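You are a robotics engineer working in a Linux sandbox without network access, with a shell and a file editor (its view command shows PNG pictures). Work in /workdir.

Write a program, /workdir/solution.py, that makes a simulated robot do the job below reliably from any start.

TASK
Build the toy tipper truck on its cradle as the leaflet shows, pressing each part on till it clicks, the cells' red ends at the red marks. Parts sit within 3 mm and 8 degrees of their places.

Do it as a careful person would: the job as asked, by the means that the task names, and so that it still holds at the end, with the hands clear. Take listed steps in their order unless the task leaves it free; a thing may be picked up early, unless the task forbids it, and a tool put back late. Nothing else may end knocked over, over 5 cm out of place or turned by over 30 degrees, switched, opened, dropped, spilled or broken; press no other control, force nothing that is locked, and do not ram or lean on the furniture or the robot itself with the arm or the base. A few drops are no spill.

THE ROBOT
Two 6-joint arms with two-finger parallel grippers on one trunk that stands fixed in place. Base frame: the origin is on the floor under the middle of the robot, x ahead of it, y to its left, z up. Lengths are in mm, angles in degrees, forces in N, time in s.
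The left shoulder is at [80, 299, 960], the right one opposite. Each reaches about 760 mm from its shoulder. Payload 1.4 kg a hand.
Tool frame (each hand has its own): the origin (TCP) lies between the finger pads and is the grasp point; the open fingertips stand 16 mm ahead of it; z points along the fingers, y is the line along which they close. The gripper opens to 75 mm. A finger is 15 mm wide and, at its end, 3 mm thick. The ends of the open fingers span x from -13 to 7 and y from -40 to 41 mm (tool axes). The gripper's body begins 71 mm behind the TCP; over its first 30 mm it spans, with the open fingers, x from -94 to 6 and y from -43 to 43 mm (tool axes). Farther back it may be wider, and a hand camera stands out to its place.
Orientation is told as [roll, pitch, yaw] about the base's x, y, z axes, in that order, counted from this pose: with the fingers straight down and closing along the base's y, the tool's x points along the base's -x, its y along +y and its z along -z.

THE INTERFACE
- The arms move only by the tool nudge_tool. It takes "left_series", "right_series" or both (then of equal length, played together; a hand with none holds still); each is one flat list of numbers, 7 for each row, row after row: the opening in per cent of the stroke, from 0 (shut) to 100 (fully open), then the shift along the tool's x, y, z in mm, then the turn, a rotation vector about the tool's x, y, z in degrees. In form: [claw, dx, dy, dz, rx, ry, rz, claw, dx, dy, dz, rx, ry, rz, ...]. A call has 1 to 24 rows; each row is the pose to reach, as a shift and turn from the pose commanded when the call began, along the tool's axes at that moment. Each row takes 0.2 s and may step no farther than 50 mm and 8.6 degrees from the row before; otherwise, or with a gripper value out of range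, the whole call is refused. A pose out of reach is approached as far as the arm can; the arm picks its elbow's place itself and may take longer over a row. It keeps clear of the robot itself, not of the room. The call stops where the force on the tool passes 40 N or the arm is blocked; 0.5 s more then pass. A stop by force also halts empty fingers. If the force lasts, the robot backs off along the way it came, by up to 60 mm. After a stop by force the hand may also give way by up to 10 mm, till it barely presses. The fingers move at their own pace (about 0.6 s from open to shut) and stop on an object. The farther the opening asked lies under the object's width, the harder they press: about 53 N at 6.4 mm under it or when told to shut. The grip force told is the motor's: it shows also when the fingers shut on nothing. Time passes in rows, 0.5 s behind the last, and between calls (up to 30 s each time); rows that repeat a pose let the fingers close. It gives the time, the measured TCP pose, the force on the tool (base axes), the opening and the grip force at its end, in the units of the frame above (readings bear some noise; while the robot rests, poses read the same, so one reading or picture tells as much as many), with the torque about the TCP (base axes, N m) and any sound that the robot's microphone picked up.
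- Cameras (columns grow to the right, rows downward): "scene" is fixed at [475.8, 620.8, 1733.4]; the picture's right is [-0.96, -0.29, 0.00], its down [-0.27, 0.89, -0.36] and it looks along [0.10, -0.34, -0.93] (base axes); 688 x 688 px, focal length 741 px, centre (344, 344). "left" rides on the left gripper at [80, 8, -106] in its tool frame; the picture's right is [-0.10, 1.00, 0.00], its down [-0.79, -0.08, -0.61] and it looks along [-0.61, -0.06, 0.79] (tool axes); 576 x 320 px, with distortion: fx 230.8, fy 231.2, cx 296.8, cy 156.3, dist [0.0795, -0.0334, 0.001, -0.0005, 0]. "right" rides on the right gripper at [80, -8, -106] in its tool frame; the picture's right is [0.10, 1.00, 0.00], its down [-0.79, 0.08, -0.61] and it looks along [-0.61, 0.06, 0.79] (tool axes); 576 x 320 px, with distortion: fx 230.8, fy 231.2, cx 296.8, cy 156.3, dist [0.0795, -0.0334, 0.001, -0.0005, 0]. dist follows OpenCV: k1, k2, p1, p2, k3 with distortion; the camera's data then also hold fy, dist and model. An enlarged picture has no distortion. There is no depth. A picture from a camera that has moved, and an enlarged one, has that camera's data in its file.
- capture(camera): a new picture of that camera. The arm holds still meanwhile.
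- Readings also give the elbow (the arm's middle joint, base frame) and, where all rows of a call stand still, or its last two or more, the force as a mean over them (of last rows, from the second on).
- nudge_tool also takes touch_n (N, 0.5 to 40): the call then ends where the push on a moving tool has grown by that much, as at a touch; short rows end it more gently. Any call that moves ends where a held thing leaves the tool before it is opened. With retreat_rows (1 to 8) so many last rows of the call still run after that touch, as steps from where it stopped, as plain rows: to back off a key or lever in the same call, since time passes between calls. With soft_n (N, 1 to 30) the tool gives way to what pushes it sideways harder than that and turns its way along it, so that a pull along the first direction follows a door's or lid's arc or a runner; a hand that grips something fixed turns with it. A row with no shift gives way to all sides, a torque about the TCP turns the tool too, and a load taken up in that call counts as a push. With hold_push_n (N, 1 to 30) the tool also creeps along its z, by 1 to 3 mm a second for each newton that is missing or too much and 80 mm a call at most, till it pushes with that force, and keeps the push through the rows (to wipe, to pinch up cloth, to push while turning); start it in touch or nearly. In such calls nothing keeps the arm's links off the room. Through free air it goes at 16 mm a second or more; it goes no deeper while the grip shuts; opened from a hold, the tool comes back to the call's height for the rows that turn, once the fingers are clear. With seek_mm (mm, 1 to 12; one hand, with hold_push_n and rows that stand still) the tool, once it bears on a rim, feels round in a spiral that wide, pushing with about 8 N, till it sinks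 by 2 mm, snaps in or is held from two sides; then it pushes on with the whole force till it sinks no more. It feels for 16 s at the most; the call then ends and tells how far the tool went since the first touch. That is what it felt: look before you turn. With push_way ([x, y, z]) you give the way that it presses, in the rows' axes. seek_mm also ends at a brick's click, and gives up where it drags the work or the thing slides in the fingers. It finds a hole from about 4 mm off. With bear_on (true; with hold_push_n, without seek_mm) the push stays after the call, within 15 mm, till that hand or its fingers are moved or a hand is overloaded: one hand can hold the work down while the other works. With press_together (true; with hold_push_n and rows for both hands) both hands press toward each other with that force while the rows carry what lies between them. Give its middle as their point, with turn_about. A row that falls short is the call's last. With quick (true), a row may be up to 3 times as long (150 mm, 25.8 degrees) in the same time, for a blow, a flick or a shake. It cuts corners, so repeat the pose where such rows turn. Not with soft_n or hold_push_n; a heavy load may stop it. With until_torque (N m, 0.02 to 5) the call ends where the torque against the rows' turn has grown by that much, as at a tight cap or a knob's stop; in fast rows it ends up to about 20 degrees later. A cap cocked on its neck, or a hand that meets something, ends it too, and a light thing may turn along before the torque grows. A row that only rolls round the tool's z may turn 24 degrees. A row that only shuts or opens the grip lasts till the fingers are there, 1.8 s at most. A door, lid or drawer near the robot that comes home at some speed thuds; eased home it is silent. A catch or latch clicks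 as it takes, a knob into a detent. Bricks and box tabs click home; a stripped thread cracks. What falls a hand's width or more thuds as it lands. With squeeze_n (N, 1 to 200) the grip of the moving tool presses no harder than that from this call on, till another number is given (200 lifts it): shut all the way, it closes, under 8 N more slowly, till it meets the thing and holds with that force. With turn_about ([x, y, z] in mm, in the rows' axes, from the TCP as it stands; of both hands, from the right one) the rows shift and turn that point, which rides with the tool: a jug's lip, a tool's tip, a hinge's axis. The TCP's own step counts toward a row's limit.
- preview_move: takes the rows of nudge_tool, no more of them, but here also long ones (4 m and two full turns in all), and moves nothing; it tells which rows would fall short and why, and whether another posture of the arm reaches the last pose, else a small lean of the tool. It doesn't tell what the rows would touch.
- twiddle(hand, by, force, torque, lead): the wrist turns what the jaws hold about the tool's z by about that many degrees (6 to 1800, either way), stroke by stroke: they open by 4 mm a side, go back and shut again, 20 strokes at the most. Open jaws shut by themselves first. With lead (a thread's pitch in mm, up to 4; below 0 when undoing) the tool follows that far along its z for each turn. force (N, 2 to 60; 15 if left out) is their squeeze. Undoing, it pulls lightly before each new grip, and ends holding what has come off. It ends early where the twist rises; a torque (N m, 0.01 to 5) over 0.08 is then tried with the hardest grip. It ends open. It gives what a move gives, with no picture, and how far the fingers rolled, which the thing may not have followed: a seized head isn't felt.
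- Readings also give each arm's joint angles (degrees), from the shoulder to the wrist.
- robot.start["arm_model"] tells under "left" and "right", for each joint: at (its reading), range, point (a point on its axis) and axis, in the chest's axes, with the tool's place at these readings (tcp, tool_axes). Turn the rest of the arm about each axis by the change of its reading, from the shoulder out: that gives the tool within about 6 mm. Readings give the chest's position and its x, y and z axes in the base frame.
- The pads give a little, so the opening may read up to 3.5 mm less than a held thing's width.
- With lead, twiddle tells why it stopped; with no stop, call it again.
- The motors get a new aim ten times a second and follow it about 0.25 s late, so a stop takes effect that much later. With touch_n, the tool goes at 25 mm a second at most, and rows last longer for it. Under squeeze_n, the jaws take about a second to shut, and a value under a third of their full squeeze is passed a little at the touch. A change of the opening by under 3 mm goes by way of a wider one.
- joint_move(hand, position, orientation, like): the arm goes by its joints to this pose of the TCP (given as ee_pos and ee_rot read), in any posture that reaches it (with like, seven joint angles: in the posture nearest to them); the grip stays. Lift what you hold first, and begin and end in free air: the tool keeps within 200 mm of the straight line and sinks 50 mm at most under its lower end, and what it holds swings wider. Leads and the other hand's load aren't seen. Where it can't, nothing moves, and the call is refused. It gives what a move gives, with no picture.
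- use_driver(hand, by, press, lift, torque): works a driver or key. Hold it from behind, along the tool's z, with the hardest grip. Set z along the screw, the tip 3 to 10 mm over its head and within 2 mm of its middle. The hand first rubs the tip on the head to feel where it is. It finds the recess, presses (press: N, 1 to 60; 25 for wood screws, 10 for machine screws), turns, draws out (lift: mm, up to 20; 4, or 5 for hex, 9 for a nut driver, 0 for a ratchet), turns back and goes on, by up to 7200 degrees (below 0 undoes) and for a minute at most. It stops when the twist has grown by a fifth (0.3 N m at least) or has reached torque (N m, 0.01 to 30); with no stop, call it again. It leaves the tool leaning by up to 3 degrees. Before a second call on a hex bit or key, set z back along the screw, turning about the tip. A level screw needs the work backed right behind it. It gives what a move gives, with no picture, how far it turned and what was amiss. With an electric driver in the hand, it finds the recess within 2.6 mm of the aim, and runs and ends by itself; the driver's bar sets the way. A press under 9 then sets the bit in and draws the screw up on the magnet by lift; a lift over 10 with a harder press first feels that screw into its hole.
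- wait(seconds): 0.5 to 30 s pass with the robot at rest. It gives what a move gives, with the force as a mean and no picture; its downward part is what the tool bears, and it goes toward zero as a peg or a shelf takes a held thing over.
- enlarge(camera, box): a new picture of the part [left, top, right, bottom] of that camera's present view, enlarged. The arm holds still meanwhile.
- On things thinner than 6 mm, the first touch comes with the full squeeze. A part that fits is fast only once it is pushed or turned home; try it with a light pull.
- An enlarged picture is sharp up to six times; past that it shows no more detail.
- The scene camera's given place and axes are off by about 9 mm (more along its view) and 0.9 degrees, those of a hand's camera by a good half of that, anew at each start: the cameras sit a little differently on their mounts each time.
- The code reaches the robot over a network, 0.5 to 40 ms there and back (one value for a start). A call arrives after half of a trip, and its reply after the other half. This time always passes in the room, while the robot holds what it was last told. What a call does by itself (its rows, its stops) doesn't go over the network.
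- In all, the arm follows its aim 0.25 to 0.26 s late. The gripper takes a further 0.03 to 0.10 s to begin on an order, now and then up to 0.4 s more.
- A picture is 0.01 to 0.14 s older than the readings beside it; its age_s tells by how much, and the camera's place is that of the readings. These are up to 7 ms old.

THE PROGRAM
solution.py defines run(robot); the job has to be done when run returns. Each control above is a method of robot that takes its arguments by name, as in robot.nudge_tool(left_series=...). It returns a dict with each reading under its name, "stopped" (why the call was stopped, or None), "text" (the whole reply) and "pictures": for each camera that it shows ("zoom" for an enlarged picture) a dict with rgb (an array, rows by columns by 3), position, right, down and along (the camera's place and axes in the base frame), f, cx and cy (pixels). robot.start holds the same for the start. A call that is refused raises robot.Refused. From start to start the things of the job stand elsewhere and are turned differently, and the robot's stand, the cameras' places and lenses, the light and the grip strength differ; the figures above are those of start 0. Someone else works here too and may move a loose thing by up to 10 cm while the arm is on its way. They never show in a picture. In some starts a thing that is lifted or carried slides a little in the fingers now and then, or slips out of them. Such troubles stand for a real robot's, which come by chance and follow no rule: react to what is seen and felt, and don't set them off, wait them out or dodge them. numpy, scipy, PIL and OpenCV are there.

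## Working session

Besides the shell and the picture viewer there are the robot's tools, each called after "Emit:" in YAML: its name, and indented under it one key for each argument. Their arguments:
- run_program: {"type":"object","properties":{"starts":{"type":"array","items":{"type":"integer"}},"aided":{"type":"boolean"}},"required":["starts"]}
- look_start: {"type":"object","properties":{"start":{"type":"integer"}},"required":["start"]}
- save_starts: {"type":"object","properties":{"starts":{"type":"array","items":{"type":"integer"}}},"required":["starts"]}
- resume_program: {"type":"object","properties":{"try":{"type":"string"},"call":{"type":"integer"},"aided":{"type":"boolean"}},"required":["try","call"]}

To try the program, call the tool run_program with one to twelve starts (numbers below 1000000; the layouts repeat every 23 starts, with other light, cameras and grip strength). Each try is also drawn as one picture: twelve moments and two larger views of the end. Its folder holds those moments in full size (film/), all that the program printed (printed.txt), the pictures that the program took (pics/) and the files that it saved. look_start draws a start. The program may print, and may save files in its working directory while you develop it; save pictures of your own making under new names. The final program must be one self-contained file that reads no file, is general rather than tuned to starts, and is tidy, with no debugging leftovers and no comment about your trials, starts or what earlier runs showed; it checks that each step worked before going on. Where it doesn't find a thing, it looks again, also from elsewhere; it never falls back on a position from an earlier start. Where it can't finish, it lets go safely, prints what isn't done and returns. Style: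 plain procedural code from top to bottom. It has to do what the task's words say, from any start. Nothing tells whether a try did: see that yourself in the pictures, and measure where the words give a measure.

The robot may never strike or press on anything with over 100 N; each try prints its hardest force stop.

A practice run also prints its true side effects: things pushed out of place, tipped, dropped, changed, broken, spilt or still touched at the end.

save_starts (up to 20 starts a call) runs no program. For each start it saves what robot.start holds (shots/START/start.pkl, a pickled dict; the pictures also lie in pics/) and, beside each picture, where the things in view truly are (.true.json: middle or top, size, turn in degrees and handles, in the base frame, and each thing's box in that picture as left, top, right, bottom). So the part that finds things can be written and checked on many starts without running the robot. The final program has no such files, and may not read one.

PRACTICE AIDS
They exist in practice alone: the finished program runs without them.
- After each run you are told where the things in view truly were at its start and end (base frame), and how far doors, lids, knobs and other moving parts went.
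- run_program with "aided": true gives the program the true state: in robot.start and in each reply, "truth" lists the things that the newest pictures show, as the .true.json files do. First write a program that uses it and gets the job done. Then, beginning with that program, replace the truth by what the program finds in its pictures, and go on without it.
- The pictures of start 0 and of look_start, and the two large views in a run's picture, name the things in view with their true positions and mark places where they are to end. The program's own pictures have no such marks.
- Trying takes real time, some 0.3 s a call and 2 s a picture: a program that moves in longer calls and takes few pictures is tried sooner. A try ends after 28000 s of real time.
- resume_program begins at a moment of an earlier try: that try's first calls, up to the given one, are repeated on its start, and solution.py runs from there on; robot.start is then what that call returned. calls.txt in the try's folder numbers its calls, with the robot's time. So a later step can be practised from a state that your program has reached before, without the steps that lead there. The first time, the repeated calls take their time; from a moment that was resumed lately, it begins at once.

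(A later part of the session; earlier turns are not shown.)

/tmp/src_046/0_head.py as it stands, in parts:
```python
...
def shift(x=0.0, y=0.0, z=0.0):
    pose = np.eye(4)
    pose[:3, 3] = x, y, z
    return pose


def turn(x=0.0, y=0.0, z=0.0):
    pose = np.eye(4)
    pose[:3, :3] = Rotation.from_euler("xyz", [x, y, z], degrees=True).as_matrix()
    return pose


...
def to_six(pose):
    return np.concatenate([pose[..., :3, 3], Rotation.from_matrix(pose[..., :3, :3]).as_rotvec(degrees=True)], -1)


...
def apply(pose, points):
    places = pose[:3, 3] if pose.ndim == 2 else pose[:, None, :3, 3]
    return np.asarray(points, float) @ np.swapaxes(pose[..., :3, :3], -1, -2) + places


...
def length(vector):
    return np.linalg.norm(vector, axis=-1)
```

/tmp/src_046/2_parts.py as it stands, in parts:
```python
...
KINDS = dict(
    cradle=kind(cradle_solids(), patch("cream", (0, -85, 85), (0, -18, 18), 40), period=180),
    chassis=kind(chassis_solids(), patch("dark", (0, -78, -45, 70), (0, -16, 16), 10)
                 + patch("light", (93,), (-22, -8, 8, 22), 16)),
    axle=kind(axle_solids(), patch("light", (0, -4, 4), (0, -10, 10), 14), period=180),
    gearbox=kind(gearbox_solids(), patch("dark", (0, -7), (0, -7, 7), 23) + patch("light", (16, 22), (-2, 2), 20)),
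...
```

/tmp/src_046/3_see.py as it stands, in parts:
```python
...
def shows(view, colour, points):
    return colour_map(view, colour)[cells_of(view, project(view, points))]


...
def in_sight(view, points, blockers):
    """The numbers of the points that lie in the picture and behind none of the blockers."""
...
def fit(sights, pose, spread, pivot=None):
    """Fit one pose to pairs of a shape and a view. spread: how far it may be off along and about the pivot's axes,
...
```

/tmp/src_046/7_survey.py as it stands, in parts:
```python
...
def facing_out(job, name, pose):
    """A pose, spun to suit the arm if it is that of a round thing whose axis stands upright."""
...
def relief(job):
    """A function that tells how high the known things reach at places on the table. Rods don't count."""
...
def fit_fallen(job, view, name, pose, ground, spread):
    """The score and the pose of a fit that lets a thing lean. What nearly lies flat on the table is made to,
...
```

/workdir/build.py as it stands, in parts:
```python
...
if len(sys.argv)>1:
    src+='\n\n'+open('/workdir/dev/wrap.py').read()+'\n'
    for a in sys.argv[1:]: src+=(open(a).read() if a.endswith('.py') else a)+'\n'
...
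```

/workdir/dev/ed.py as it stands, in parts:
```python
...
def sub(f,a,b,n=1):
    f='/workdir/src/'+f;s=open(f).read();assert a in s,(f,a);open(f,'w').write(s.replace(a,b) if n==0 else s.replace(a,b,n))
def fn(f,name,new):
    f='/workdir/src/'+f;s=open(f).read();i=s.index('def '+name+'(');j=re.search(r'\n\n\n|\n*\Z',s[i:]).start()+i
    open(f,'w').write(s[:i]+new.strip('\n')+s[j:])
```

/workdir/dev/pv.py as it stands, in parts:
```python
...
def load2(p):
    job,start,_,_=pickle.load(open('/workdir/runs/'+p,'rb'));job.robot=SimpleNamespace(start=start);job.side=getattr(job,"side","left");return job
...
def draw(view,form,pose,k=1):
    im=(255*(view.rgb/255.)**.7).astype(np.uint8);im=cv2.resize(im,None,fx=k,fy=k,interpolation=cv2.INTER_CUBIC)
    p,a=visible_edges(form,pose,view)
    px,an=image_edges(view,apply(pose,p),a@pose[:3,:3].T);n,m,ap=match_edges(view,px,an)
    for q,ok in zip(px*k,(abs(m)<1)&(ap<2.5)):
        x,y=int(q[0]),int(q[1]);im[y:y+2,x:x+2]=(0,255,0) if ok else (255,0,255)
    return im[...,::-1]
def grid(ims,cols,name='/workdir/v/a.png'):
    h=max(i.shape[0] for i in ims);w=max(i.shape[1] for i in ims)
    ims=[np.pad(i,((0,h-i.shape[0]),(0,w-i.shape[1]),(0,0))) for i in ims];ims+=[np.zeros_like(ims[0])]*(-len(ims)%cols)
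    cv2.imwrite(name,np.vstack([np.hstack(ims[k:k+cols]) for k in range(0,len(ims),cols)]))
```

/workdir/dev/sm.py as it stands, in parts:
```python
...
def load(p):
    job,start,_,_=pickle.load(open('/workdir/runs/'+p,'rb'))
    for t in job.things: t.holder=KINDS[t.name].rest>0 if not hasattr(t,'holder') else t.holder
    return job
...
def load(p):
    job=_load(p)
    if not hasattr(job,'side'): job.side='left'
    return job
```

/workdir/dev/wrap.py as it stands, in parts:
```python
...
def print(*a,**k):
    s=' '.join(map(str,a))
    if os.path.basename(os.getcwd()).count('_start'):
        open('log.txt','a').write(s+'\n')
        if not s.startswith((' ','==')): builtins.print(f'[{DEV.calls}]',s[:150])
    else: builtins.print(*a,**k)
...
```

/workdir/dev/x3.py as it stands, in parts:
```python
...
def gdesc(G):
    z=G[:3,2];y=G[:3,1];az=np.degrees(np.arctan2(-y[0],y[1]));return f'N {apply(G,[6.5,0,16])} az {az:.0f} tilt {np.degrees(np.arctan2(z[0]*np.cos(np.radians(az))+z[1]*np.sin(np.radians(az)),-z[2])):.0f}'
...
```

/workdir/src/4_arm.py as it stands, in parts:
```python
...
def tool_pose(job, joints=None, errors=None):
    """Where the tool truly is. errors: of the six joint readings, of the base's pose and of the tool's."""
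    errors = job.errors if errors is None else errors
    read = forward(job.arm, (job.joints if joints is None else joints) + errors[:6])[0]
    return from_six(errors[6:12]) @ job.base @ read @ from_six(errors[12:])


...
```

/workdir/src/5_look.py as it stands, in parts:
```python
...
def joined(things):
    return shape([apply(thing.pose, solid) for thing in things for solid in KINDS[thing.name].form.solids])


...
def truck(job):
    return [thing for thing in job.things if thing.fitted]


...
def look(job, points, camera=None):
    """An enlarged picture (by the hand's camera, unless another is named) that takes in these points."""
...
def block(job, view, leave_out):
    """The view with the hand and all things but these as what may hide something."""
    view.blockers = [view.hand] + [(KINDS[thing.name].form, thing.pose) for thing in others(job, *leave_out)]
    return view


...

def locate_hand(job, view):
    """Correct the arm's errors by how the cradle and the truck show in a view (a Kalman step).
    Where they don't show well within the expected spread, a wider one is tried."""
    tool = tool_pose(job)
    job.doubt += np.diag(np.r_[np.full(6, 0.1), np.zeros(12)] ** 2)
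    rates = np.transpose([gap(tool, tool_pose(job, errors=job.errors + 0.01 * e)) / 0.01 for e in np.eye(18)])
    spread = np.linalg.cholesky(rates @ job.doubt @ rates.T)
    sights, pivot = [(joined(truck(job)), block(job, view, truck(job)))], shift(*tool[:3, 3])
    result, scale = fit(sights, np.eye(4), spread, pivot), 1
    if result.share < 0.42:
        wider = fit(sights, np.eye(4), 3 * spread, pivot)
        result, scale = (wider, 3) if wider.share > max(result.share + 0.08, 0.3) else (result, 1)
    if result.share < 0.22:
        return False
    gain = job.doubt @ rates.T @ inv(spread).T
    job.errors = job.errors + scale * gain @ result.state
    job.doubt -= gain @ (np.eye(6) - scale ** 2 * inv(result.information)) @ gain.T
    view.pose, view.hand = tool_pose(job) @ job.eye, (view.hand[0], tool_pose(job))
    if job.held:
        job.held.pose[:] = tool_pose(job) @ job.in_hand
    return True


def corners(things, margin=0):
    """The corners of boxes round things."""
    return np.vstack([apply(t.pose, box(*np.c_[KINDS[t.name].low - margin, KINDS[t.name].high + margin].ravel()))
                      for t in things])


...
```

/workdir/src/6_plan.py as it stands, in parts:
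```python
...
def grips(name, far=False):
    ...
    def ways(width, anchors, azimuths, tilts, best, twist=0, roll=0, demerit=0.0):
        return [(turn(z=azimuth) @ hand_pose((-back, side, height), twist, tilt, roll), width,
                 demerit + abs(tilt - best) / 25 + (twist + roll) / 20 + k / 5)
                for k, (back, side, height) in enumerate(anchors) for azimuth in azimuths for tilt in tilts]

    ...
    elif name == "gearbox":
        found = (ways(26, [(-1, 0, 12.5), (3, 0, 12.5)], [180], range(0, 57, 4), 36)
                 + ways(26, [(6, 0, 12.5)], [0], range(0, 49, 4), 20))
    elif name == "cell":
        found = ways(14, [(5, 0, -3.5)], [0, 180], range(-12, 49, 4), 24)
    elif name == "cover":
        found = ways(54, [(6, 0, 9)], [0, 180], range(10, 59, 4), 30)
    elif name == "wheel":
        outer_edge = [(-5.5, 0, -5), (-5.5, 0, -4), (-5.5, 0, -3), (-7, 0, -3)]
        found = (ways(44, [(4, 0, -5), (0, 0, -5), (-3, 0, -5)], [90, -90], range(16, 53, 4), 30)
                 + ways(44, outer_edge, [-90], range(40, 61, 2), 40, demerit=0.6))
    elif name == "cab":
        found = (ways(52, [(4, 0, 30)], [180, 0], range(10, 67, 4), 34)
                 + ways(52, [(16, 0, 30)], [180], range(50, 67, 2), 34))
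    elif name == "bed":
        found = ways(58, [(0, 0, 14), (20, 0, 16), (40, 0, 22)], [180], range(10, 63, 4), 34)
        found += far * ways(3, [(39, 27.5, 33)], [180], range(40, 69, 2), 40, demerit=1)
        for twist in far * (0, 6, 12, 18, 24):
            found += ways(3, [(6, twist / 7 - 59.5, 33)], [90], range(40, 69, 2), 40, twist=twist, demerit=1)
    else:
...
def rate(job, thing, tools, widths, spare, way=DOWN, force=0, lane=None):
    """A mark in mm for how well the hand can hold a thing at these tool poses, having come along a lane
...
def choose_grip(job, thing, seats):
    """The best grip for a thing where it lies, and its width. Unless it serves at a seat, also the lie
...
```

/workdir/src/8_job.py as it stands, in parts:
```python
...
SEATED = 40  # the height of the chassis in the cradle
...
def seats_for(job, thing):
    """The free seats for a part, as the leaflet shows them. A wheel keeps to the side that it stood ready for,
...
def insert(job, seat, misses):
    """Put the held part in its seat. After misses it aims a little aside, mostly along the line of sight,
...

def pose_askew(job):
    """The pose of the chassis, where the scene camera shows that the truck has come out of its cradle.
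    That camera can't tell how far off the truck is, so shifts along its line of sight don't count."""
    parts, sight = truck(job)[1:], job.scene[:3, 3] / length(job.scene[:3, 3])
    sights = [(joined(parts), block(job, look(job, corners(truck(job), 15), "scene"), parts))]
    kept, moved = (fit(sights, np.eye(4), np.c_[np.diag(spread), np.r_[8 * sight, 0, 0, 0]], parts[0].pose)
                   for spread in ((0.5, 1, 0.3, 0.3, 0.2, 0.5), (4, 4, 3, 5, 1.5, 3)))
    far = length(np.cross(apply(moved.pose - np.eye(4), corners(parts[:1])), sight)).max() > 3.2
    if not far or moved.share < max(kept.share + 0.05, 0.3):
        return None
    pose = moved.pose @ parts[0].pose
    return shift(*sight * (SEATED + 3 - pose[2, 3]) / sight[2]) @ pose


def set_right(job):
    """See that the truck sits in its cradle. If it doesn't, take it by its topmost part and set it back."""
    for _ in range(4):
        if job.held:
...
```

```bash
cd /workdir; cat > /tmp/e47.py <<'E'
import sys;sys.path.insert(0,'/workdir/dev')
from ed import *
sub('6_plan.py','''        outer_edge = [(-5.5, 0, -5), (-5.5, 0, -4), (-5.5, 0, -3), (-7, 0, -3)]
        found = (ways(44, [(4, 0, -5), (0, 0, -5), (-3, 0, -5)], [90, -90], range(16, 53, 4), 30)
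                 + ways(44, outer_edge, [-90], range(40, 61, 2), 40, demerit=0.6))''','''        found = (ways(44, [(4, 0, -5), (0, 0, -5), (-3, 0, -5)], [90, -90], range(16, 53, 4), 30)
                 + ways(44, [(-5.5, 0, -5), (-5.5, 0, -4), (-5.5, 0, -3)], [-90], range(40, 61, 2), 40, demerit=0.6)
                 + ways(44, [(-7, 0, -3)], [-90], range(54, 61, 2), 40, demerit=1.2))''')
sub('5_look.py','''def locate_hand(job, view):
    """Correct the arm's errors by how the cradle and the truck show in a view (a Kalman step).
    Where they don't show well within the expected spread, a wider one is tried."""
    tool = tool_pose(job)''','''def locate_hand(job, view, marks=None):
    """Correct the arm's errors by how things of known place, the cradle and the truck unless others are named,
    show in a view (a Kalman step). Where they don't show well within the expected spread, a wider one is tried."""
    tool, marks = tool_pose(job), marks or truck(job)''')
sub('5_look.py','''    sights, pivot = [(joined(truck(job)), block(job, view, truck(job)))], shift(*tool[:3, 3])''','''    sights, pivot = [(joined(marks), block(job, view, marks))], shift(*tool[:3, 3])''')
fn('8_job.py','pose_askew','''def pose_askew(job):
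    """The pose of the chassis, where the scene camera shows that the truck has come out of its cradle.
    That camera can't tell how far off the truck is, so shifts along its line of sight don't count."""
    def within(*spread):
        return fit(sights, np.eye(4), np.c_[np.diag(spread), np.r_[8 * sight, 0, 0, 0]], parts[0].pose)

    parts, sight = truck(job)[1:], job.scene[:3, 3] / length(job.scene[:3, 3])
    sights = [(joined(parts), block(job, look(job, corners(truck(job), 15), "scene"), parts))]
    kept, moved = within(0.5, 1, 0.3, 0.3, 0.2, 0.5), within(4, 4, 3, 5, 1.5, 3)
    if max(kept.share, moved.share) < 0.3:
        moved = within(14, 8, 3, 4, 2, 4)
    far = length(np.cross(apply(moved.pose - np.eye(4), corners(parts[:1])), sight)).max() > 3.2
    if not far or moved.share < max(kept.share + 0.05, 0.3):
        return None
    pose = moved.pose @ parts[0].pose
    return shift(*sight * (SEATED + 3 - pose[2, 3]) / sight[2]) @ pose
''')
E
python3 /tmp/e47.py; cat dev/ed.py; cat build.py; grep -v '^  o' runs/045_start92/log.txt | sed -n '/CK wheel3/,$p' | cut -c1-220 | head -40; grep -v '^  o' runs/046_start123/log.txt | sed -n '/CK cover1/,$p' | cut -c1-220 | head -30;  sed -n '/CK gearbox1/,/CK cell/p' runs/046_start122/log.txt | cut -c1-200 | head -30
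```

```text
import re
def sub(f,a,b,n=1):
    f='/workdir/src/'+f;s=open(f).read();assert a in s,(f,a);open(f,'w').write(s.replace(a,b) if n==0 else s.replace(a,b,n))
def fn(f,name,new):
    f='/workdir/src/'+f;s=open(f).read();i=s.index('def '+name+'(');j=re.search(r'\n\n\n|\n*\Z',s[i:]).start()+i
    open(f,'w').write(s[:i]+new.strip('\n')+s[j:])
import sys,glob
src=''.join(open(f).read() for f in sorted(glob.glob('/workdir/src/*.py')))
if len(sys.argv)>1:
    src+='\n\n'+open('/workdir/dev/wrap.py').read()+'\n'
    for a in sys.argv[1:]: src+=(open(a).read() if a.endswith('.py') else a)+'\n'
open('/workdir/solution.py','w').write(src.rstrip()+'\n')
compile(src,'s','exec')
== CK wheel3 call 456 clock 640.1 real 1268
 pose_askew[460] no 
 choose_grip[461] wheel at [268.9  19.1  27.5] h 1 up [0. 0. 1.]: N [-0. -4. -5.] az 90 tilt 28 lie (0, 0) 
 grasp[466] False width 59.6  13s
 choose_grip[466] wheel at [267.9  19.5  27.5] h -180 up [ 0. -0.  1.]: N [ 0. -3. -5.] az -90 tilt 28 lie None 
 grasp[475] True width 42.4 in hand [ 0.1  0.  -1.5  0.  -0.   0. ] q [41.7 43.1 92.9 14.8 88.4 -1.6] 16s
 offer[492] 15 calls aside [0. 0. 0.] miss [-0.3  0.5  0.8  0.2  0.2  0.3] q [ 22.   58.6  58.8  33.5  87.1 -24.5] 57s
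  [493] stopped in row 6 (left hand): the held thing left the tool; the commanded pose is now the measured one
wheel: the wheel left the fingers
 changes [2630, 1984, 1095]
 spot_fallen[502] ['0.80 [287.  19.  28.] [0.  0.5 0.9]', '0.66 [286.  -0.  28.] [0.  0.5 0.9]']
 spot_fallen[503] ['0.91 [32. 24. 90.] [0.1 0.4 0.9]', '0.88 [34. 40. 57.] [0.1 0.5 0.9]']
 look_over N [ 58.3  32.  110.1] az 157 tilt 45
 spot_fallen[509] ['0.83 [37. 46. 47.] [0.1 0.5 0.9]', '0.76 [32. 58. 23.] [0.1 0.4 0.9]']
 make_sure[509] 1.51 [32. 24. 90.] up [0.1 0.4 0.9] 26s
 look_over N [277.7   3.9  80.5] az 92 tilt 24
 spot_fallen[514] ['0.44 [248.  35.  26.] [0.  0.4 0.9]', '0.44 [294.  19.  27.] [0. 0. 1.]']
 make_sure[514] 1.40 [287.  19.  28.] up [-0.  -0.5  0.9] 26s
  SEEK[514] wheel lost False at [31.6 24.2 89.7] up [0.1 0.4 0.9] h -4 83s TRUE [((48.0, 44.0, 22.0), 1, 90)]
== CK seek515 call 515 clock 736.0 real 1474
 choose_grip[515] wheel at [31.6 24.2 89.7] h -4 up [0.1 0.4 0.9]: N [-0. -4. -5.] az 90 tilt 28 lie (0, 0) 
wheel: the fingers didn't close on the wheel
 choose_grip[529] wheel at [31.6 24.2 89.7] h -4 up [0.1 0.4 0.9]: N [-0. -4. -5.] az 90 tilt 28 lie (0, 0) 
wheel: the wheel isn't where it was
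 changes [2000, 1097]
 spot_fallen[541] ['0.79 [287.  19.  28.] [0.  0.5 0.9]', '0.67 [286. -31.  29.] [0.  0.5 0.9]']
 spot_fallen[542] ['1.06 [28. 25. 89.] [0.1 0.5 0.9]', '0.93 [18. 25. 89.] [0.1 0.5 0.9]']
 look_over N [ 58.5  32.6 115. ] az 157 tilt 45
 spot_fallen[548] ['0.81 [46. 57. 23.] [0.1 0.4 0.9]', '0.67 [32. 53. 32.] [-0.   0.5  0.9]']
 make_sure[548] 1.66 [28. 25. 90.] up [-0.1 -0.5  0.9] 27s
 look_over N [274.7   2.9  80.9] az 93 tilt 24
 spot_fallen[553] ['0.34 [262.   1.  27.] [0. 0. 1.]', '0.34 [294.  15.  27.] [0. 0. 1.]']
 make_sure[553] 1.44 [295.  16.  27.] up [-0.1 -0.3  1. ] 23s
  SEEK[553] wheel lost False at [28.2 24.6 89.5] up [-0.1 -0.5  0.9] h 177 81s TRUE [((48.0, 44.0, 22.0), 1, 90)]
== CK seek554 call 554 clock 804.2 real 1596
 choose_grip[554] wheel at [28.2 24.6 89.5] h 177 up [-0.1 -0.5  0.9]: N [ 0. -3. -5.] az -90 tilt 28 lie None 
wheel: the fingers didn't close on the wheel
 choose_grip[569] wheel at [28.2 24.6 89.5] h 177 up [-0.1 -0.5  0.9]: N [ 0. -3. -5.] az -90 tilt 28 lie None 
wheel: the wheel isn't where it was
 changes [1991, 1103]
== CK cover1 call 305 clock 436.1 real 844
 pose_askew[309] no 
 choose_grip[310] wheel at [188.8 -41.6  27.5] h 0 up [0. 0. 1.]: N [-0. -4. -5.] az 90 tilt 36 lie None 
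 grasp[321] True width 42.6 in hand [-1.5 -0.   0.7  0.   0.2 -0. ] q [ 28.7  28.5 121.5  -7.1  79.5 -10. ] 26s
  [330] stopped in row 6 (left hand): the held thing left the tool; the commanded pose is now the measured one
wheel: the wheel left the fingers
 changes [1887, 1687, 55]
 spot_fallen[338] ['0.53 [205. -60.  27.] [0. 0. 1.]', '0.51 [174. -46.  27.] [0. 0. 1.]']
 spot_fallen[339] ['1.22 [ 63. -95.   8.] [0. 1. 0.]', '1.22 [ 63. -95.   8.] [0. 1. 0.]']
 spot_fallen[340] ['0.23 [192.   1.  67.] [ 0. -0.  1.]', '0.20 [180.   1.  67.] [-0.   0.3  1. ]']
 look_over N [ 62.6 -91.9  67.3] az 123 tilt 6
 spot_fallen[346] ['1.21 [ 63. -95.   8.] [0. 1. 0.]', '1.18 [ 63. -95.   8.] [0. 1. 0.]']
 make_sure[346] 2.29 [ 62. -95.   8.] up [0. 1. 0.] 23s
  SEEK[346] wheel lost False at [ 62.3 -94.8   8.2] up [0. 1. 0.] h -147 58s TRUE [((62.0, -95.0, 8.0), -1, 180)]
== CK seek347 call 347 clock 504.7 real 982
 choose_grip[347] wheel at [ 62.3 -94.8   8.2] h -147 up [0. 1. 0.]: W N [  65.8 -100.3   12.2] az 123 tilt 0 lie (90, 0) 
 grasp[356] True width 42.9 in hand [1.  0.  0.2 0.  0.4 0. ] q [12.7 55.7 69.5 52.2 88.7  3.7] 17s
 go_in[365] off [ 0.6 -1.1  0.4] 
 press[366] F [ 0.  0. -2.] off [ 0.7 -1.2  0.1 -0.  -0.1  0.2] 
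 let_go[369] opening 57 
 lower_to[369] [  45.5 -187.5    8.2   59.8   82.3   82.3] 15s
 set_down[369] (90, 0) tool N [  38.9 -190.1   53.8] az 18 tilt 0 30s
 choose_grip[369] wheel at [  45.5 -187.5    8.2] h 108 up [0. 1. 0.]: W N [  45.7 -187.4    9. ] az -162 tilt 51 lie (0, 0) 
wheel: the wheel was moved
 choose_grip[382] wheel at [  48.1 -187.3    8.2] h -72 up [ 0. -1.  0.]: W N [  40.2 -189.8   12.8] az 18 tilt -36 lie (0, 0) 
 grasp[388] False width 59.7  10s
 choose_grip[388] wheel at [  47.1 -188.3    8.2] h 108 up [-0.  1.  0.]: W N [  47.3 -188.3    9. ] az -162 tilt 51 lie (0, 0) 
wheel: the wheel was moved
 choose_grip[401] wheel at [  48.1 -187.6    8.2] h -72 up [ 0. -1.  0.]: W N [  40.2 -190.1   16.8] az 18 tilt -35 lie (0, 0) 
 grasp[407] False width 60.1  9s
== CK gearbox1 call 181 clock 249.3 real 497
  o072 locate share 0.48 n 1114 d [ 0.5 -0.9 -0.9  0.  -0.2  0.1] 0.6s
  o073 locate share 0.44 n 926 d [ 0.3 -0.1 -1.5 -0.2  0.1  0.1] 0.6s
 grasp[189] True width 53.1 in hand [-1.2  0.  -1.3  0.  -0.1  0. ] q [ 22.9  56.6  61.3  47.8 119.3  65.2] 13s
FORCED ASKEW [ 4.8 -1.6  2.4]
  o074 <genexpr> share 0.12 n 1836 d [-3.7 -3.9  4.1  0.  -0.2  0.2] 0.4s
  o075 <genexpr> share 0.43 n 1737 d [ 5.7 -2.3  4.5 -5.  -2.2  2.4] 0.6s
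 pose_askew[198] ASKEW [ 6.9 -0.7 43.  -5.  -2.2  2.4] 
  o076 locate share 0.48 n 1130 d [-1.3 -2.9  1.9 -1.6 -0.2  0.4] 0.5s
  o077 locate share 0.42 n 743 d [-0.3  0.3  1.5 -0.1  0.1  0. ] 0.5s
 grasp[208] True width 52.9 in hand [-0.5  0.  -0.3 -0.  -0.1  0. ] q [ 28.5  61.   55.5  54.  136.1  70.5] 24s
 go_in[213] off [-2.   3.4  5.1] 
  [214] the left tool went since the first touch: [3.9, 0.9, -1.0]
 let_go[217] opening 67 
 lower_to[217] [ 0.  0. 40.  0.  0.  0.] 55s
  o078 <genexpr> share 0.12 n 1786 d [-1.   0.7  0.8  0.1  0.1 -0.7] 0.6s
  o079 <genexpr> share 0.15 n 1851 d [-4.5 -2.8  4.4  0.8  0.4 -1.3] 0.8s
 pose_askew[222] no 
 choose_grip[223] cell at [ 170.6 -163.5   12.5] h 0 up [0. 0. 1.]: N [ 5.  -0.  -3.5] az 180 tilt 28 lie None 
  o080 locate share 0.68 n 127 d [ 2.9 -1.5 -0.1 -0.  -0.6 -0.2] 0.2s
  o081 locate share 0.72 n 147 d [ 0.7 -0.3  0.6  0.  -0.5 -0.1] 0.5s
 grasp[233] True width 12.6 in hand [-0.9  0.  -2.  -0.   0.5 -0. ] q [ 30.2  25.4 126.3  19.9 115.   74.2] 17s
  o082 locate share 0.75 n 150 d [-0.7  0.1  1.6  0.  -0.  -0.1] 0.2s
  o083 locate share 0.79 n 150 d [-0.3  0.   1.8 -0.  -0.1 -0.2] 0.2s
  o084 locate_hand share 0.15 n 1387 d [-1.3 -1.1  1.4  0.   0.1  0.3] 0.6s
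  o085 locate_hand share 0.16 n 1423 d [-0.6 -1.   4.1  0.   0.4  0.5] 0.5s
cell: the truck doesn't show as it should
  o086 locate_hand share 0.16 n 1337 d [-1.9 -2.1  1.1  0.  -0.   0.6] 0.4s
  o087 locate_hand share 0.25 n 1401 d [-18.4  -2.2   2.6  -0.2   1.7   0.8] 0.4s
cell: the truck doesn't show as it should
```

```bash
cd /workdir; cat src/2_parts.py
```

```text
# ---------------------------------------------------------------- the things of the job


def cradle_solids():
    end_lip = prism(1, -20, 20, [(90.6, 40), (90.6, 43.6), (92.5, 45.8), (97.4, 45.8), (97.4, 40)])
    side_lip = prism(0, -30.1, 30.1, [(28.1, 39.2), (28.1, 44.2), (29.6, 46.9), (33.2, 46.9), (33.2, 39.2)])
    block = box(-97.4, 97.4, -26, 26, -2, 40, 1)
    block[:, 2] = block[:, 2].clip(0)
    return ([block] + mirrored(end_lip, box(97.4, 119, -11.9, 11.9, 0, 2.8), by=(-1, 1, 1))
            + mirrored(side_lip, box(-30.1, 30.1, 25, 33.2, 0, 39.2)))


def bay_solids():
    """One half of the battery bay: an end wall with its red mark and contacts, a plus sign and ribs."""
    ribs = [prism(0, 15, 21.1, [(10.6 + s * 4.3, 3), (10.6 + s * 4.3, 9.8), (10.6 + s * 9.4, 15), (10.6 + s * 9.4, 3)])
            for s in (1, -1)]
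    return [box(26, 29, -19.7, 19.7, 3, 20.8), box(25.9, 29.1, -17.6, -3.6, 20.8, 21.4),
            box(6, 13, -11.3, -9.9, 8.9, 9.1), box(8.8, 10.2, -14.1, -7.1, 8.9, 9.1)
            ] + mirrored(box(25.7, 26, 6.5, 14.7, 11.8, 20.1), *ribs)


def chassis_solids():
    def wall(x0, x1, notch0, notch1):
        return prism(1, 24, 27, [(x0, 3), (x0, 18 - 4 * notch0), (x0 + 2.5 * notch0, 18),
                                 (x1 - 2.5 * notch1, 18), (x1, 18 - 4 * notch1), (x1, 3)])

    def post(x, y, top):
        return [round_bar(2, (x, y), (3, 3.65), (top, 3.65)),
                round_bar(2, (x, y), (top, 2.2), (top + 4.8, 2.2), (top + 6, 1))]

    def guide(x0, x1, y):
        return prism(0, x0, x1, [(y, 3), (y, 8), (y + 2, 11), (y + 2.5, 11), (y + 2.5, 3)])

    solids = [box(-90, 90, -26.8, 26.8, 0, 3), box(90, 96.1, -29, 29, 7, 16, 1)]
    solids += mirrored(box(87, 90, -24, 24, 3, 18), by=(-1, 1, 1))
    solids += mirrored(wall(-90, -64, 0, 1), wall(-60, -44, 1, 0), wall(42, 58, 0, 1), wall(62, 90, 1, 0),
                       box(-44, 42, 24, 27, 3, 11.8), box(-64, -60, 24, 27, 3, 8.2), box(58, 62, 24, 27, 3, 8.2),
                       guide(52, 57, 15.5), guide(63, 68, 15.5), guide(-74.3, -67, 13.7), guide(-57.2, -52, 13.7),
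                       box(-11, 31.8, 6.9, 14.3, 3, 8.9), *post(-23, 19, 28))
    solids += post(-82, 0, 28) + post(46, 0, 18) + post(80, 0, 18)
    return solids + [solid + [10.5, 0, 0] for solid in mirrored(*bay_solids(), by=(-1, -1, 1))]


def rod_solids():
    """Its tips tell best how far off it is, so they count several times."""
    rod, tip = (round_bar(1, (0, 7), (y, 1.45), (38.7, 1.45)) for y in (-38.7, 38.6))
    return [rod] + 3 * mirrored(tip)


def axle_solids():
    """A block with rounded edges on a rod."""
    arc = np.radians(np.arange(11.25, 360, 22.5))
    circle = np.c_[np.cos(arc), np.sin(arc)]
    return [prism(1, -14.9, 14.9, np.sign(circle) * [6.9, 5.9] + 1.1 * circle + [0, 7])] + rod_solids()


def gearbox_solids():
    """The housing, a foot, the motor with its cap, boss, shaft and two contacts, and the rod."""
    arc = np.radians(np.r_[-49.5:50:16.5, 130.5:230:16.5])
    outline = 10 * np.c_[np.cos(arc), np.sin(arc)] + [0, 11.3]
    motor = [prism(0, x0, x1, outline) for x0, x1 in ((10, 28.2), (28.2, 34.1))]
    ends = [round_bar(0, (0, 11.1), (x0, r), (x1, r)) for x0, x1, r in ((34.1, 35.7, 4.5), (35.7, 35.8, 1.9))]
    return ([box(-13, 10, -13, 13, 0, 23.2, 1.2), box(10, 23.4, -11.5, 11.5, 0, 3.3), *motor, *ends]
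            + mirrored(box(34.1, 34.2, 5.1, 8.6, 6.9, 15.3)) + rod_solids())


def cell_solids():
    return [round_bar(0, (0, 0), (x0, r), (x1, r))
            for x0, x1, r in ((-25, 12, 6.96), (12, 23.4, 6.96), (23.4, 25, 2.45))]


def cover_solids():
    tongue = prism(0, -25, 25, [(21.2, 17.4), (21.2, 0), (21.7, 0), (23.5, 3), (23.5, 17.4)])
    return [box(-29, 29, -27, 27, 17.4, 19.7)] + mirrored(box(-29, 29, 23.5, 27, 4.8, 17.4), tongue)


def wheel_solids():
    """The hole is in the face toward +y; the other face shows a rim and a hub."""
    return [round_bar(1, (0, 0), (-y0, r), (y1, r))
            for y0, y1, r in ((7.87, 7.87, 21.8), (7.97, 7.97, 12.92), (8.1, 0, 11), (8.2, 0, 4.3), (0, 8.1, 2.7))]


def cab_solids():
    body = prism(1, -26, 26, [(-24, 6.1), (-24, 49.9), (15.2, 49.9), (23, 25.8), (23, 6.1)])
    window = prism(1, 26, 26.2, [(-17, 29.1), (-17, 44.9), (12, 44.9), (17, 29.1)])
    windscreen = prism(1, -22, 22, [(22, 28.8), (16.5, 45.8), (16.7, 45.8), (22.2, 28.8)])
    peg = round_bar(2, (-5, 0), (49.9, 2.4), (54.8, 2.4), (55.8, 1.4))
    return [body, peg, windscreen, box(23, 23.3, -11, 11, 9.8, 21.8)] + mirrored(window, box(-24, 23, 23.5, 26, 0, 6.1))


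def bed_solids():
    side = prism(1, 25.9, 29, [(-60.8, 6.6), (-60.8, 26), (43, 41.8), (60.8, 41.8), (60.8, 6.6)])
    sockets = [round_bar(2, place, (0, 4.3), (6.8, 4.3)) for place in ((-52, 0), (7, -19), (7, 19))]
    return [box(-58.1, 58.1, -25.9, 25.9, 6.8, 9.4), box(58.1, 61, -28.8, 28.8, 6.6, 41.8),
            box(-61, -58.1, -28.8, 28.8, 6.6, 26)] + mirrored(side, box(52, 55, 14, 22, 0, 6.8)) + sockets


def beacon_solids():
    """The thin disc stands for the hole underneath."""
    return [round_bar(2, (0, 0), (0.1, 8), (11.8, 8), (15.8, 6.5)), round_bar(2, (0, 0), (0, 2.7), (1, 2.7))]


def finger_solids(width):
    tip = [(6.5, -0.1, 16), (6.5, 2.9, 16), (-6.5, -0.1, 14.5), (-6.5, 2.4, 14.5)]
    knee = [(6.9, 0.8, -11.3), (6.9, 7.45, -11.3), (-29.1, 0.8, -11.3), (-29.1, 3.8, -11.3)]
    root = [(7, 3.15, -49.2), (7, 23.25, -49.2), (-62.3, 3.15, -49.2), (-62.3, 6.2, -49.2)]
    return mirrored(*(np.array(ring) + [0, width / 2, 0] for ring in (tip + knee, knee + root)))


def carriage_solids(width):
    return mirrored(box(-65, 7.5, width / 2 + 2, width / 2 + 27, -70, -49))


def kind(solids, spots, rest=0.0, period=360):
    """spots: coloured points, the first one over the origin. rest: the origin's height as the thing
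    lies ready. period: the turn about z after which it looks the same."""
    form = shape(solids)
    low, high = form.corners.min(0), form.corners.max(0)
    return SimpleNamespace(form=form, skin=skin(solids, 5), spots=spots, rest=rest, period=period,
                           low=low, high=high, middle=(low + high) / 2)


def patch(colour, xs, ys, *zs):
    return [(colour, (x, y, z)) for x in xs for y in ys for z in zs]


KINDS = dict(
    cradle=kind(cradle_solids(), patch("cream", (0, -85, 85), (0, -18, 18), 40), period=180),
    chassis=kind(chassis_solids(), patch("dark", (0, -78, -45, 70), (0, -16, 16), 10)
                 + patch("light", (93,), (-22, -8, 8, 22), 16)),
    axle=kind(axle_solids(), patch("light", (0, -4, 4), (0, -10, 10), 14), period=180),
    gearbox=kind(gearbox_solids(), patch("dark", (0, -7), (0, -7, 7), 23) + patch("light", (16, 22), (-2, 2), 20)),
    cell=kind(cell_solids(), patch("green", (0, -10, -18), (0,), 4) + patch("red", (17, 20), (0,), 4), rest=12.5),
    cover=kind(cover_solids(), patch("white", (0, -23, 23), (0, -21, 21), 20), period=180),
    wheel=kind(wheel_solids(), patch("black", (0,), (0, -3, 3), 21) + patch("black", (-14, 14), (-3, 3), 16)
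               + patch("yellow", (-6, 6), (-8, 8), -3, 3), rest=27.5),
    cab=kind(cab_solids(), patch("yellow", (0, -18, 10), (0, -20, 20), 50) + patch("dark", (20,), (-12, 0, 12), 38)
             + patch("yellow", (-24,), (-12, 0, 12), 38)),
    bed=kind(bed_solids(), patch("red", (0, -50, 50), (0, -20, 20), 22)),
    beacon=kind(beacon_solids(), patch("orange", (0, -4, 4), (0, -4, 4), 12), period=1),
    holder=kind([box(-48, 48, -32, 32, 0, 5.5)], []),
)
PARTS = ["chassis", "axle", "gearbox"] + 2 * ["cell"] + ["cover"] + 4 * ["wheel"] + ["cab", "bed", "beacon"]

# How things may come to lie when they fall, as turns about x and y, and the axes that the round ones have.
UPRIGHT = (0, 0)
LIES = dict(axle=[(0, 90)], gearbox=[(0, -90), (0, 180)], cover=[(0, 90), (90, 0), (0, 180)],
            wheel=[(90, 0), (-90, 0)], cab=[(0, -90), (0, 99), (90, 0), (-90, 0), (0, 180)],
            bed=[(0, 90), (90, 0), (-90, 0), (0, 171)], beacon=[(0, 90), (0, 180)])
AXES = dict(cell=0, wheel=1, beacon=2)

# Where they can be held however they lie: the axis that the fingers close along, the width and the place.
HANDLES = dict(chassis=[(1, 54, (0, 0, 8))], axle=[(1, 30, (0, 0, 7))], cell=[(1, 14, (0, 0, 0))],
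               gearbox=[(1, 26, (-1, 0, 8)), (1, 26, (-1, 0, 15))],
               wheel=[(0, 44, (0, y, 0)) for y in (0, -5, 5, -9, 9)] + [(1, 16, (0, 0, 12))],
               cover=[(1, 54, (0, 0, 11)), (0, 58, (0, 0, 17))], cab=[(1, 52, (-2, 0, 28)), (0, 47, (0, 0, 18))],
               bed=[(1, 58, (20, 0, 20)), (0, 3, (59.5, 0, 36))], beacon=[(1, 16, (0, 0, 7))])

# Ranges of hue, saturation and value, in pictures that are balanced to give the cradle its own colour.
CRADLE_COLOUR = np.array([220, 215, 160])
COLOURS = dict(cream=(25, 95, 0.1, 0.6, 0.4, 1), yellow=(32, 62, 0.45, 1, 0.25, 1), orange=(8, 38, 0.5, 1, 0.35, 1),
               red=(-25, 14, 0.4, 1, 0.2, 1), green=(95, 175, 0.25, 1, 0.12, 1), white=(-60, 300, 0, 0.25, 0.55, 1),
               light=(-60, 300, 0, 0.26, 0.48, 1), dark=(-60, 300, 0, 0.15, 0, 0.45), black=(-60, 300, 0, 0.2, 0, 0.28))


def lying(name, lie):
    """The pose of a thing that lies in this way on the table, with its middle over the origin."""
    pose = turn(*lie) @ shift(*-KINDS[name].middle)
    return shift(z=-apply(pose, KINDS[name].form.corners)[:, 2].min()) @ pose


def lie_of(thing):
    return max([UPRIGHT] + LIES.get(thing.name, []), key=lambda lie: turn(*lie)[2, :3] @ thing.pose[2, :3])


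def better_lies(name, lie):
    """The ways to lie that are nearer to upright than this one, the nearest first."""
    return [other for other in [UPRIGHT] + LIES.get(name, []) if turn(*other)[2, 2] > turn(*lie)[2, 2] + 0.5]


def fallen(name):
    """A kind with spots that tell it however it lies: some that show its colours, and some that show a change."""
    result = SimpleNamespace(**vars(KINDS[name]))
    some = result.middle + 0.8 * (np.random.default_rng(0).permutation(result.skin)[:40] - result.middle)
    colours = " ".join(sorted({colour for colour, _ in result.spots}))
    result.spots = [(colours, spot) for spot in [result.middle, *some]]
    if name == "cell":
        result.spots = 5 * KINDS[name].spots
    if name == "gearbox":
        result.spots += 5 * (patch("light", (16, 22), (-2, 2), 20) + patch("dark", (16, 22), (-2, 2), 1.4))
    if name == "wheel":
        result.spots = [(colour, spot) for colour, radius in (("black", 18), ("yellow", 8))
                        for spot in round_bar(1, (0, 0), (-7, radius), (7, radius))[::2]]
    result.spots = result.spots + [("change", spot) for spot in some]
    return result


def on_end(name, pose):
    """Whether it is a round thing whose axis stands upright."""
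    return name in AXES and abs(pose[2, AXES[name]]) > 0.97


def spun(name, angle):
    """A turn about a round thing's own axis."""
    return from_six(angle * np.eye(6)[3 + AXES.get(name, 0)])


def freedom(name, shifts, turns):
    """A spread along and about a thing's own axes; a round one's spin can't be seen."""
    return [shifts] * 3 + [turns * (axis != AXES.get(name)) for axis in range(3)]
```

```bash
cd /workdir; sed -n 200,278p src/3_see.py; cat dev/sm.py; ls runs/045_start92/ | grep -v '^o' | head -60 | tr '\n' ' '; ls /tmp/*.py; grep -n "TRUE" runs/04[3-6]_start*/log.txt | grep SEEK | grep wheel | cut -c1-200 | awk -F: '{ if (c[$1]++<2) print }'
```

```text
    """Fit one pose to pairs of a shape and a view. spread: how far it may be off along and about the pivot's axes,
    as six figures or as the columns of a matrix. The result's share tells how much of its edges is there."""
    pivot = pose if pivot is None else pivot
    axes = spread if np.ndim(spread) == 2 else np.diag(spread)[:, np.array(spread) > 0]
    rest = inv(pivot) @ pose

    def place(state):
        return pivot @ from_six(axes @ state) @ rest

    starts = [np.zeros(axes.shape[1])] + search(place, axes.shape[1], sights)
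    return max((refine(place, state, sights) for state in starts), key=lambda result: result.share)


def facing_spots(view, sort, pose):
    """The colours and places (in its frame) of those spots of a thing that it doesn't hide from the view."""
    colours, spots = (np.array(column) for column in zip(*sort.spots))
    eye = apply(inv(pose), view.pose[:3, 3])
    facing = ~hidden(spots + 6 * eye / length(eye), eye, sort.form)
    facing[0] |= not facing.any()
    return colours[facing], spots[facing]


def colour_share(view, sort, pose):
    """How many of a thing's coloured spots show, less how much of its main colour lies all round it."""
    colours, spots = facing_spots(view, sort, pose)
    spots = apply(pose, spots)
    shown = [shows(view, colours[k], spots[k]) for k in in_sight(view, spots, view.blockers)]
    outline = cv2.convexHull(project(view, apply(pose, sort.form.corners)).astype(np.float32))[:, 0]
    outward = outline - outline.mean(0)
    around = outline + outward / length(outward)[:, None] * 5 * view.f / length((pose - view.pose)[:3, 3])
    main_colour = colour_map(view, sort.spots[0][0])
    return np.sum(shown) / max(len(shown), 1) - 0.5 * main_colour[cells_of(view, around)].mean()


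def detect(view, sort, candidates, count, least=0.62):
    """The likeliest poses of a sort of thing by colours and edges. candidates: turns, each with places to try."""
    scores, poses = [], []
    for turned, places in (candidate for candidate in candidates if len(candidate[1])):
        spots = zip(*facing_spots(view, sort, shift(*places.mean(0)) @ turned))
        shown = np.mean([shows(view, colour, places + apply(turned, spot)) for colour, spot in spots], 0)
        places, shown = places[shown > least], shown[shown > least]
        if not len(places):
            continue
        eye = apply(inv(shift(*places.mean(0)) @ turned), view.pose[:3, 3])
        points, along = edge_points(sort.form, eye, 1.5 / length(eye))
        some = np.random.default_rng(0).permutation(len(points))[:250]
        some = some[~hidden(points[some], eye, sort.form)][:90]
        points, along = apply(turned, points[some]), along[some] @ turned[:3, :3].T
        pixels, angles = image_edges(view, places[:, None] + points, along)
        near = edge_map(view, max(2, round(1.8 * view.f / length(eye))))
        score = near[(direction_bins(angles), *cells_of(view, pixels))].mean(1) + 0.7 * shown
        scores += list(np.sort(score)[-60:])
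        poses += [shift(*place) @ turned for place in places[np.argsort(score)[-60:]]]
    poses, chosen = np.reshape(poses, (-1, 4, 4))[np.argsort(scores)[::-1]], []
    while len(poses) and len(chosen) < count:
        chosen.append(poses[0])
        apart = length(apply(poses - poses[0], [sort.middle])[:, 0])
        poses = poses[(apart > 14) | (length(gap(poses, poses[0])[:, 3:]) > 50)]
    return chosen


def detect_upright(view, name, places, count):
    """The likeliest poses of a kind of thing that stands upright near any of these places, with their scores."""
    sort = KINDS[name]
    places = places[shows(view, sort.spots[0][0], places + sort.spots[0][1])]
    poses = detect(view, sort, [(turn(z=angle), places) for angle in np.arange(0, sort.period, 7.5)], 5 + 2 * count)
    fits = [fit([(sort.form, view)], pose, (3, 3, 0, 0, 0, 5 * (sort.period > 1))) for pose in poses]
    return best_apart([(f.share + colour_share(view, sort, f.pose), f.pose) for f in fits])[:count]


def best_apart(results, least=13):
    """Scored poses from the best down, without those that lie at the place of a better one."""
    chosen = []
    for score, pose in sorted(results, key=lambda result: -result[0]):
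        if all(length((pose - other)[:2, 3]) >= least for _, other in chosen):
            chosen.append((score, pose))
    return chosen


import sys,pickle,time,subprocess
sys.path.insert(0,'/workdir')
src=''.join(open(f).read() for f in sorted(__import__('glob').glob('/workdir/src/*.py')))
exec(src)
np.set_printoptions(suppress=True,precision=1,linewidth=200)
def load(p):
    job,start,_,_=pickle.load(open('/workdir/runs/'+p,'rb'))
    for t in job.things: t.holder=KINDS[t.name].rest>0 if not hasattr(t,'holder') else t.holder
    return job
def gdesc(G):
    z=G[:3,2];y=G[:3,1];az=np.degrees(np.arctan2(-y[0],y[1]));return f'N {apply(G,[6.5,0,16])} az {az:.0f} tilt {np.degrees(np.arctan2(z[0]*np.cos(np.radians(az))+z[1]*np.sin(np.radians(az)),-z[2])):.0f} yz {y[2]:.2f}'
_load=load
def load(p):
    job=_load(p)
    if not hasattr(job,'side'): job.side='left'
    return job
calls.txt ch0500.jpg ch0540.jpg ch0580.jpg ch0619.jpg ch0659.jpg ch0699.jpg ch0739.jpg ch0779.jpg ch0820.jpg ck_axle1.pkl ck_cell1.pkl ck_cell2.pkl ck_chassis1.pkl ck_cover1.pkl ck_gearbox1.pkl ck_ready.pkl ck_seek515.pkl ck_seek554.pkl ck_seek594.pkl ck_seek634.pkl ck_seek674.pkl ck_seek714.pkl ck_seek754.pkl ck_seek794.pkl ck_seek835.pkl ck_wheel1.pkl ck_wheel2.pkl ck_wheel3.pkl ck_wheel3_854.pkl film film.png log.txt ms0509.jpg ms0509.pk ms0514.jpg ms0514.pk ms0548.jpg ms0548.pk ms0553.jpg ms0553.pk ms0588.jpg ms0588.pk ms0593.jpg ms0593.pk ms0628.jpg ms0628.pk ms0633.jpg ms0633.pk ms0668.jpg ms0668.pk ms0673.jpg ms0673.pk ms0708.jpg ms0708.pk ms0713.jpg ms0713.pk ms0748.jpg ms0748.pk ms0753.jpg /tmp/a.py
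/tmp/bed.py
/tmp/bed3.py
/tmp/c1.py
/tmp/c2.py
/tmp/crop.py
/tmp/d1.py
/tmp/dry.py
/tmp/e.py
/tmp/e1.py
/tmp/e2.py
/tmp/e3.py
/tmp/e4.py
/tmp/e47.py
/tmp/fr.py
/tmp/fr2.py
/tmp/g1.py
/tmp/g2.py
/tmp/g3.py
/tmp/g4.py
/tmp/g5.py
/tmp/h.py
/tmp/h1.py
/tmp/h2.py
/tmp/h3.py
/tmp/h4.py
/tmp/h5.py
/tmp/h6.py
/tmp/h7.py
/tmp/kal.py
/tmp/kal2.py
/tmp/lf.py
/tmp/p1.py
/tmp/p2.py
/tmp/p3.py
/tmp/p4.py
/tmp/p5.py
/tmp/p6.py
/tmp/pp.py
/tmp/q.py
/tmp/r1.py
/tmp/r2.py
/tmp/sf.py
/tmp/sh.py
/tmp/slid.py
/tmp/st.py
/tmp/t1.py
/tmp/t10.py
/tmp/t2.py
/tmp/t3.py
/tmp/t4.py
/tmp/t5.py
/tmp/t6.py
/tmp/t7.py
/tmp/t8.py
/tmp/t9.py
/tmp/u1.py
/tmp/u2.py
/tmp/u3.py
/tmp/u4.py
/tmp/u5.py
/tmp/u6.py
/tmp/u7.py
/tmp/u8.py
/tmp/u9.py
/tmp/v1.py
/tmp/w.py
/tmp/wh.py
/tmp/ws.py
runs/043_start22/log.txt:599:  SEEK[709] wheel lost False at [ -61.9 -102.9    8.2] up [-0.  1.  0.] h -137 47s TRUE []
runs/044_start69/log.txt:358:  SEEK[470] wheel lost False at [-68.4 -70.9   8.2] up [-0.  1.  0.] h -138 68s TRUE []
runs/044_start69/log.txt:464:  SEEK[600] wheel lost False at [-64.5 -40.5  27.5] up [0. 0. 1.] h 1 128s TRUE []
runs/045_start92/log.txt:407:  SEEK[514] wheel lost False at [31.6 24.2 89.7] up [0.1 0.4 0.9] h -4 83s TRUE [((48.0, 44.0, 22.0), 1, 90)]
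runs/045_start92/log.txt:458:  SEEK[553] wheel lost False at [28.2 24.6 89.5] up [-0.1 -0.5  0.9] h 177 81s TRUE [((48.0, 44.0, 22.0), 1, 90)]
runs/046_start123/log.txt:286:  SEEK[346] wheel lost False at [ 62.3 -94.8   8.2] up [0. 1. 0.] h -147 58s TRUE [((62.0, -95.0, 8.0), -1, 180)]
runs/046_start142/log.txt:509:  SEEK[754] wheel lost False at [-61.6  40.3  48.1] up [0.  0.2 1. ] h 179 45s TRUE [((-62.0, 41.0, 49.0), 6, 102)]
runs/046_start142/log.txt:580:  SEEK[837] wheel lost False at [ 329.4 -112.7   22. ] up [0. 0. 1.] h -0 92s TRUE [((-64.0, 56.0, 15.0), 19, 159), ((320.0, -128.0, 22.0), -1, 84)]
runs/046_start165/log.txt:475:  SEEK[653] wheel lost False at [-61.7  40.8  49.2] up [0. 0. 1.] h 178 90s TRUE [((-62.0, 38.0, 50.0), -1, 92)]
runs/046_start165/log.txt:531:  SEEK[736] wheel lost False at [-61.7  41.   49.1] up [0.1 0.  1. ] h 176 41s TRUE [((-63.0, 39.0, 50.0), -3, 91)]
runs/046_start188/log.txt:430:  SEEK[550] wheel lost False at [-62.7  43.8  48.1] up [0.1 0.  1. ] h 178 73s TRUE [((-62.0, 39.0, 50.0), -1, 92)]
runs/046_start188/log.txt:511:  SEEK[643] wheel lost False at [ 328.7 -111.    22. ] up [0. 0. 1.] h 1 100s TRUE [((-69.0, 56.0, 15.0), 6, 160), ((319.0, -126.0, 22.0), 1, 84)]
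```

```bash
cd /workdir; cat > /tmp/k1.py <<'E'
exec(open('/workdir/dev/pv.py').read())
job,close,over,thing,guesses,truth=pickle.load(open('/workdir/runs/045_start92/ms0509.pk','rb'))
j2=load2('045_start92/ck_wheel3.pkl');job.robot=j2.robot
print('last pose',to_six(thing.pose))
true=shift(48,44,22)@turn(z=180)
g=relief(job)
for v,n in((close,'close'),(over,'over')):
    s,p=fit_fallen(job,v,'wheel',true,g,(3,3,1.5));print(n,s,to_six(p),len(in_sight(v,apply(true,KINDS['wheel'].skin),v.blockers))/len(KINDS['wheel'].skin), shows(v,'change',apply(true,KINDS['wheel'].skin)).mean())
for s,p in guesses: print(round(s,2),apply(p,[0,0,0]),p[2,:3])
grid([draw(close,KINDS['wheel'].form,true),draw(over,KINDS['wheel'].form,true)],2)
seats=seats_for(job,thing)
for t in job.things: t.guessed=[]
for pos in ((48,44,22),(60,50,22),(-55,46,22),(-75,50,22),(0,48,22)):
    thing.pose=shift(*pos)@turn(z=180);thing.lost=False
    try:
        G,w,lie=choose_grip(job,thing,seats);print(pos,gdesc(thing.pose@G),w,lie,rate(job,thing,(thing.pose@G)[None],np.array([w]),8))
    except Trouble as e: print(pos,e)
for pos in ((48,56,8),(60,70,8),(-55,56,8),(-75,65,8),(0,62,8)):
    thing.pose=facing_out(job,'wheel',shift(*pos)@turn(x=90));thing.lost=False
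    try:
        G,w,lie=choose_grip(job,thing,seats);print(pos,gdesc(thing.pose@G),w,lie,rate(job,thing,(thing.pose@G)[None],np.array([w]),8))
    except Trouble as e: print(pos,e)
E
time python3 /tmp/k1.py
```

```text
last pose [ 60.3  44.9  52.4  15.7   1.  179.3]
close 0.8328805669792052 [  48.8   45.2   22.    -0.    -0.  -178.4] 0.40625 0.4201388888888889
over 0.7920964087715638 [  49.    43.8   22.    -0.    -0.  -179. ] 0.2777777777777778 1.0
0.91 [31.6 24.2 89.8] [0.1 0.4 0.9]
0.88 [34.3 40.5 57.2] [0.1 0.5 0.9]
0.88 [28.1 31.2 76.1] [-0.   0.5  0.9]
0.86 [49.9 57.6 22.9] [-0.   0.5  0.9]
0.82 [17.4 31.2 76.6] [-0.   0.5  0.9]
0.72 [41.  47.2 43.4] [-0.   0.5  0.9]
0.71 [25.1 43.3 51.9] [-0.   0.5  0.9]
0.66 [34.2 57.4 23. ] [-0.   0.5  0.9]
0.61 [43.6 18.  83.4] [0.  0.3 1. ]
0.38 [55.7 35.  49.1] [ 0.1 -0.2  1. ]
0.33 [53.3 85.  23. ] [-0.   0.5  0.9]
0.3 [60.4 45.1 53.4] [0.2 0.  1. ]
0.24 [58.3 35.4 49.3] [ 0.  -0.1  1. ]
0.23 [57.9 37.6 49.5] [ 0.2 -0.2  1. ]
0.22 [56.1 38.1 49.4] [ 0.3 -0.2  0.9]
0.22 [58.1 37.  49.5] [-0.  -0.1  1. ]
(48, 44, 22) N [48.  49.1 14.8] az 90 tilt 24 yz 0.00 44 (0, 0) [-0.3]
(60, 50, 22) N [60.  55.5 14.6] az 90 tilt 27 yz 0.00 44 (0, 0) [1.9]
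(-55, 46, 22) N [-55.   51.5  19. ] az 90 tilt 40 yz 0.00 44 (0, 0) [-2.8]
(-75, 50, 22) N [-75.   55.5  18. ] az 90 tilt 52 yz 0.00 44 (0, 0) [-4.5]
(0, 48, 22) N [-0.  51.9 17.9] az 90 tilt 30 yz 0.00 44 (0, 0) [-0.7]
(48, 56, 8) N [47.7 52.1  9.8] az 85 tilt 24 yz -0.00 44 (90, 0) [0.1]
(60, 70, 8) N [59.6 66.4 11.5] az 83 tilt 48 yz -0.00 44 (90, 0) [-2.3]
(-55, 56, 8) N [-54.9  54.5   8.9] az 94 tilt 42 yz -0.00 44 (90, 0) [-2.8]
(-75, 65, 8) N [-74.9  63.9   8.9] az 95 tilt 45 yz -0.00 44 (90, 0) [-4.7]
(0, 62, 8) N [-0.1 57.3 12.4] az 89 tilt 36 yz -0.00 44 (90, 0) [-1.8]
real	0m21.584s
user	0m24.867s
sys	0m0.363s
```

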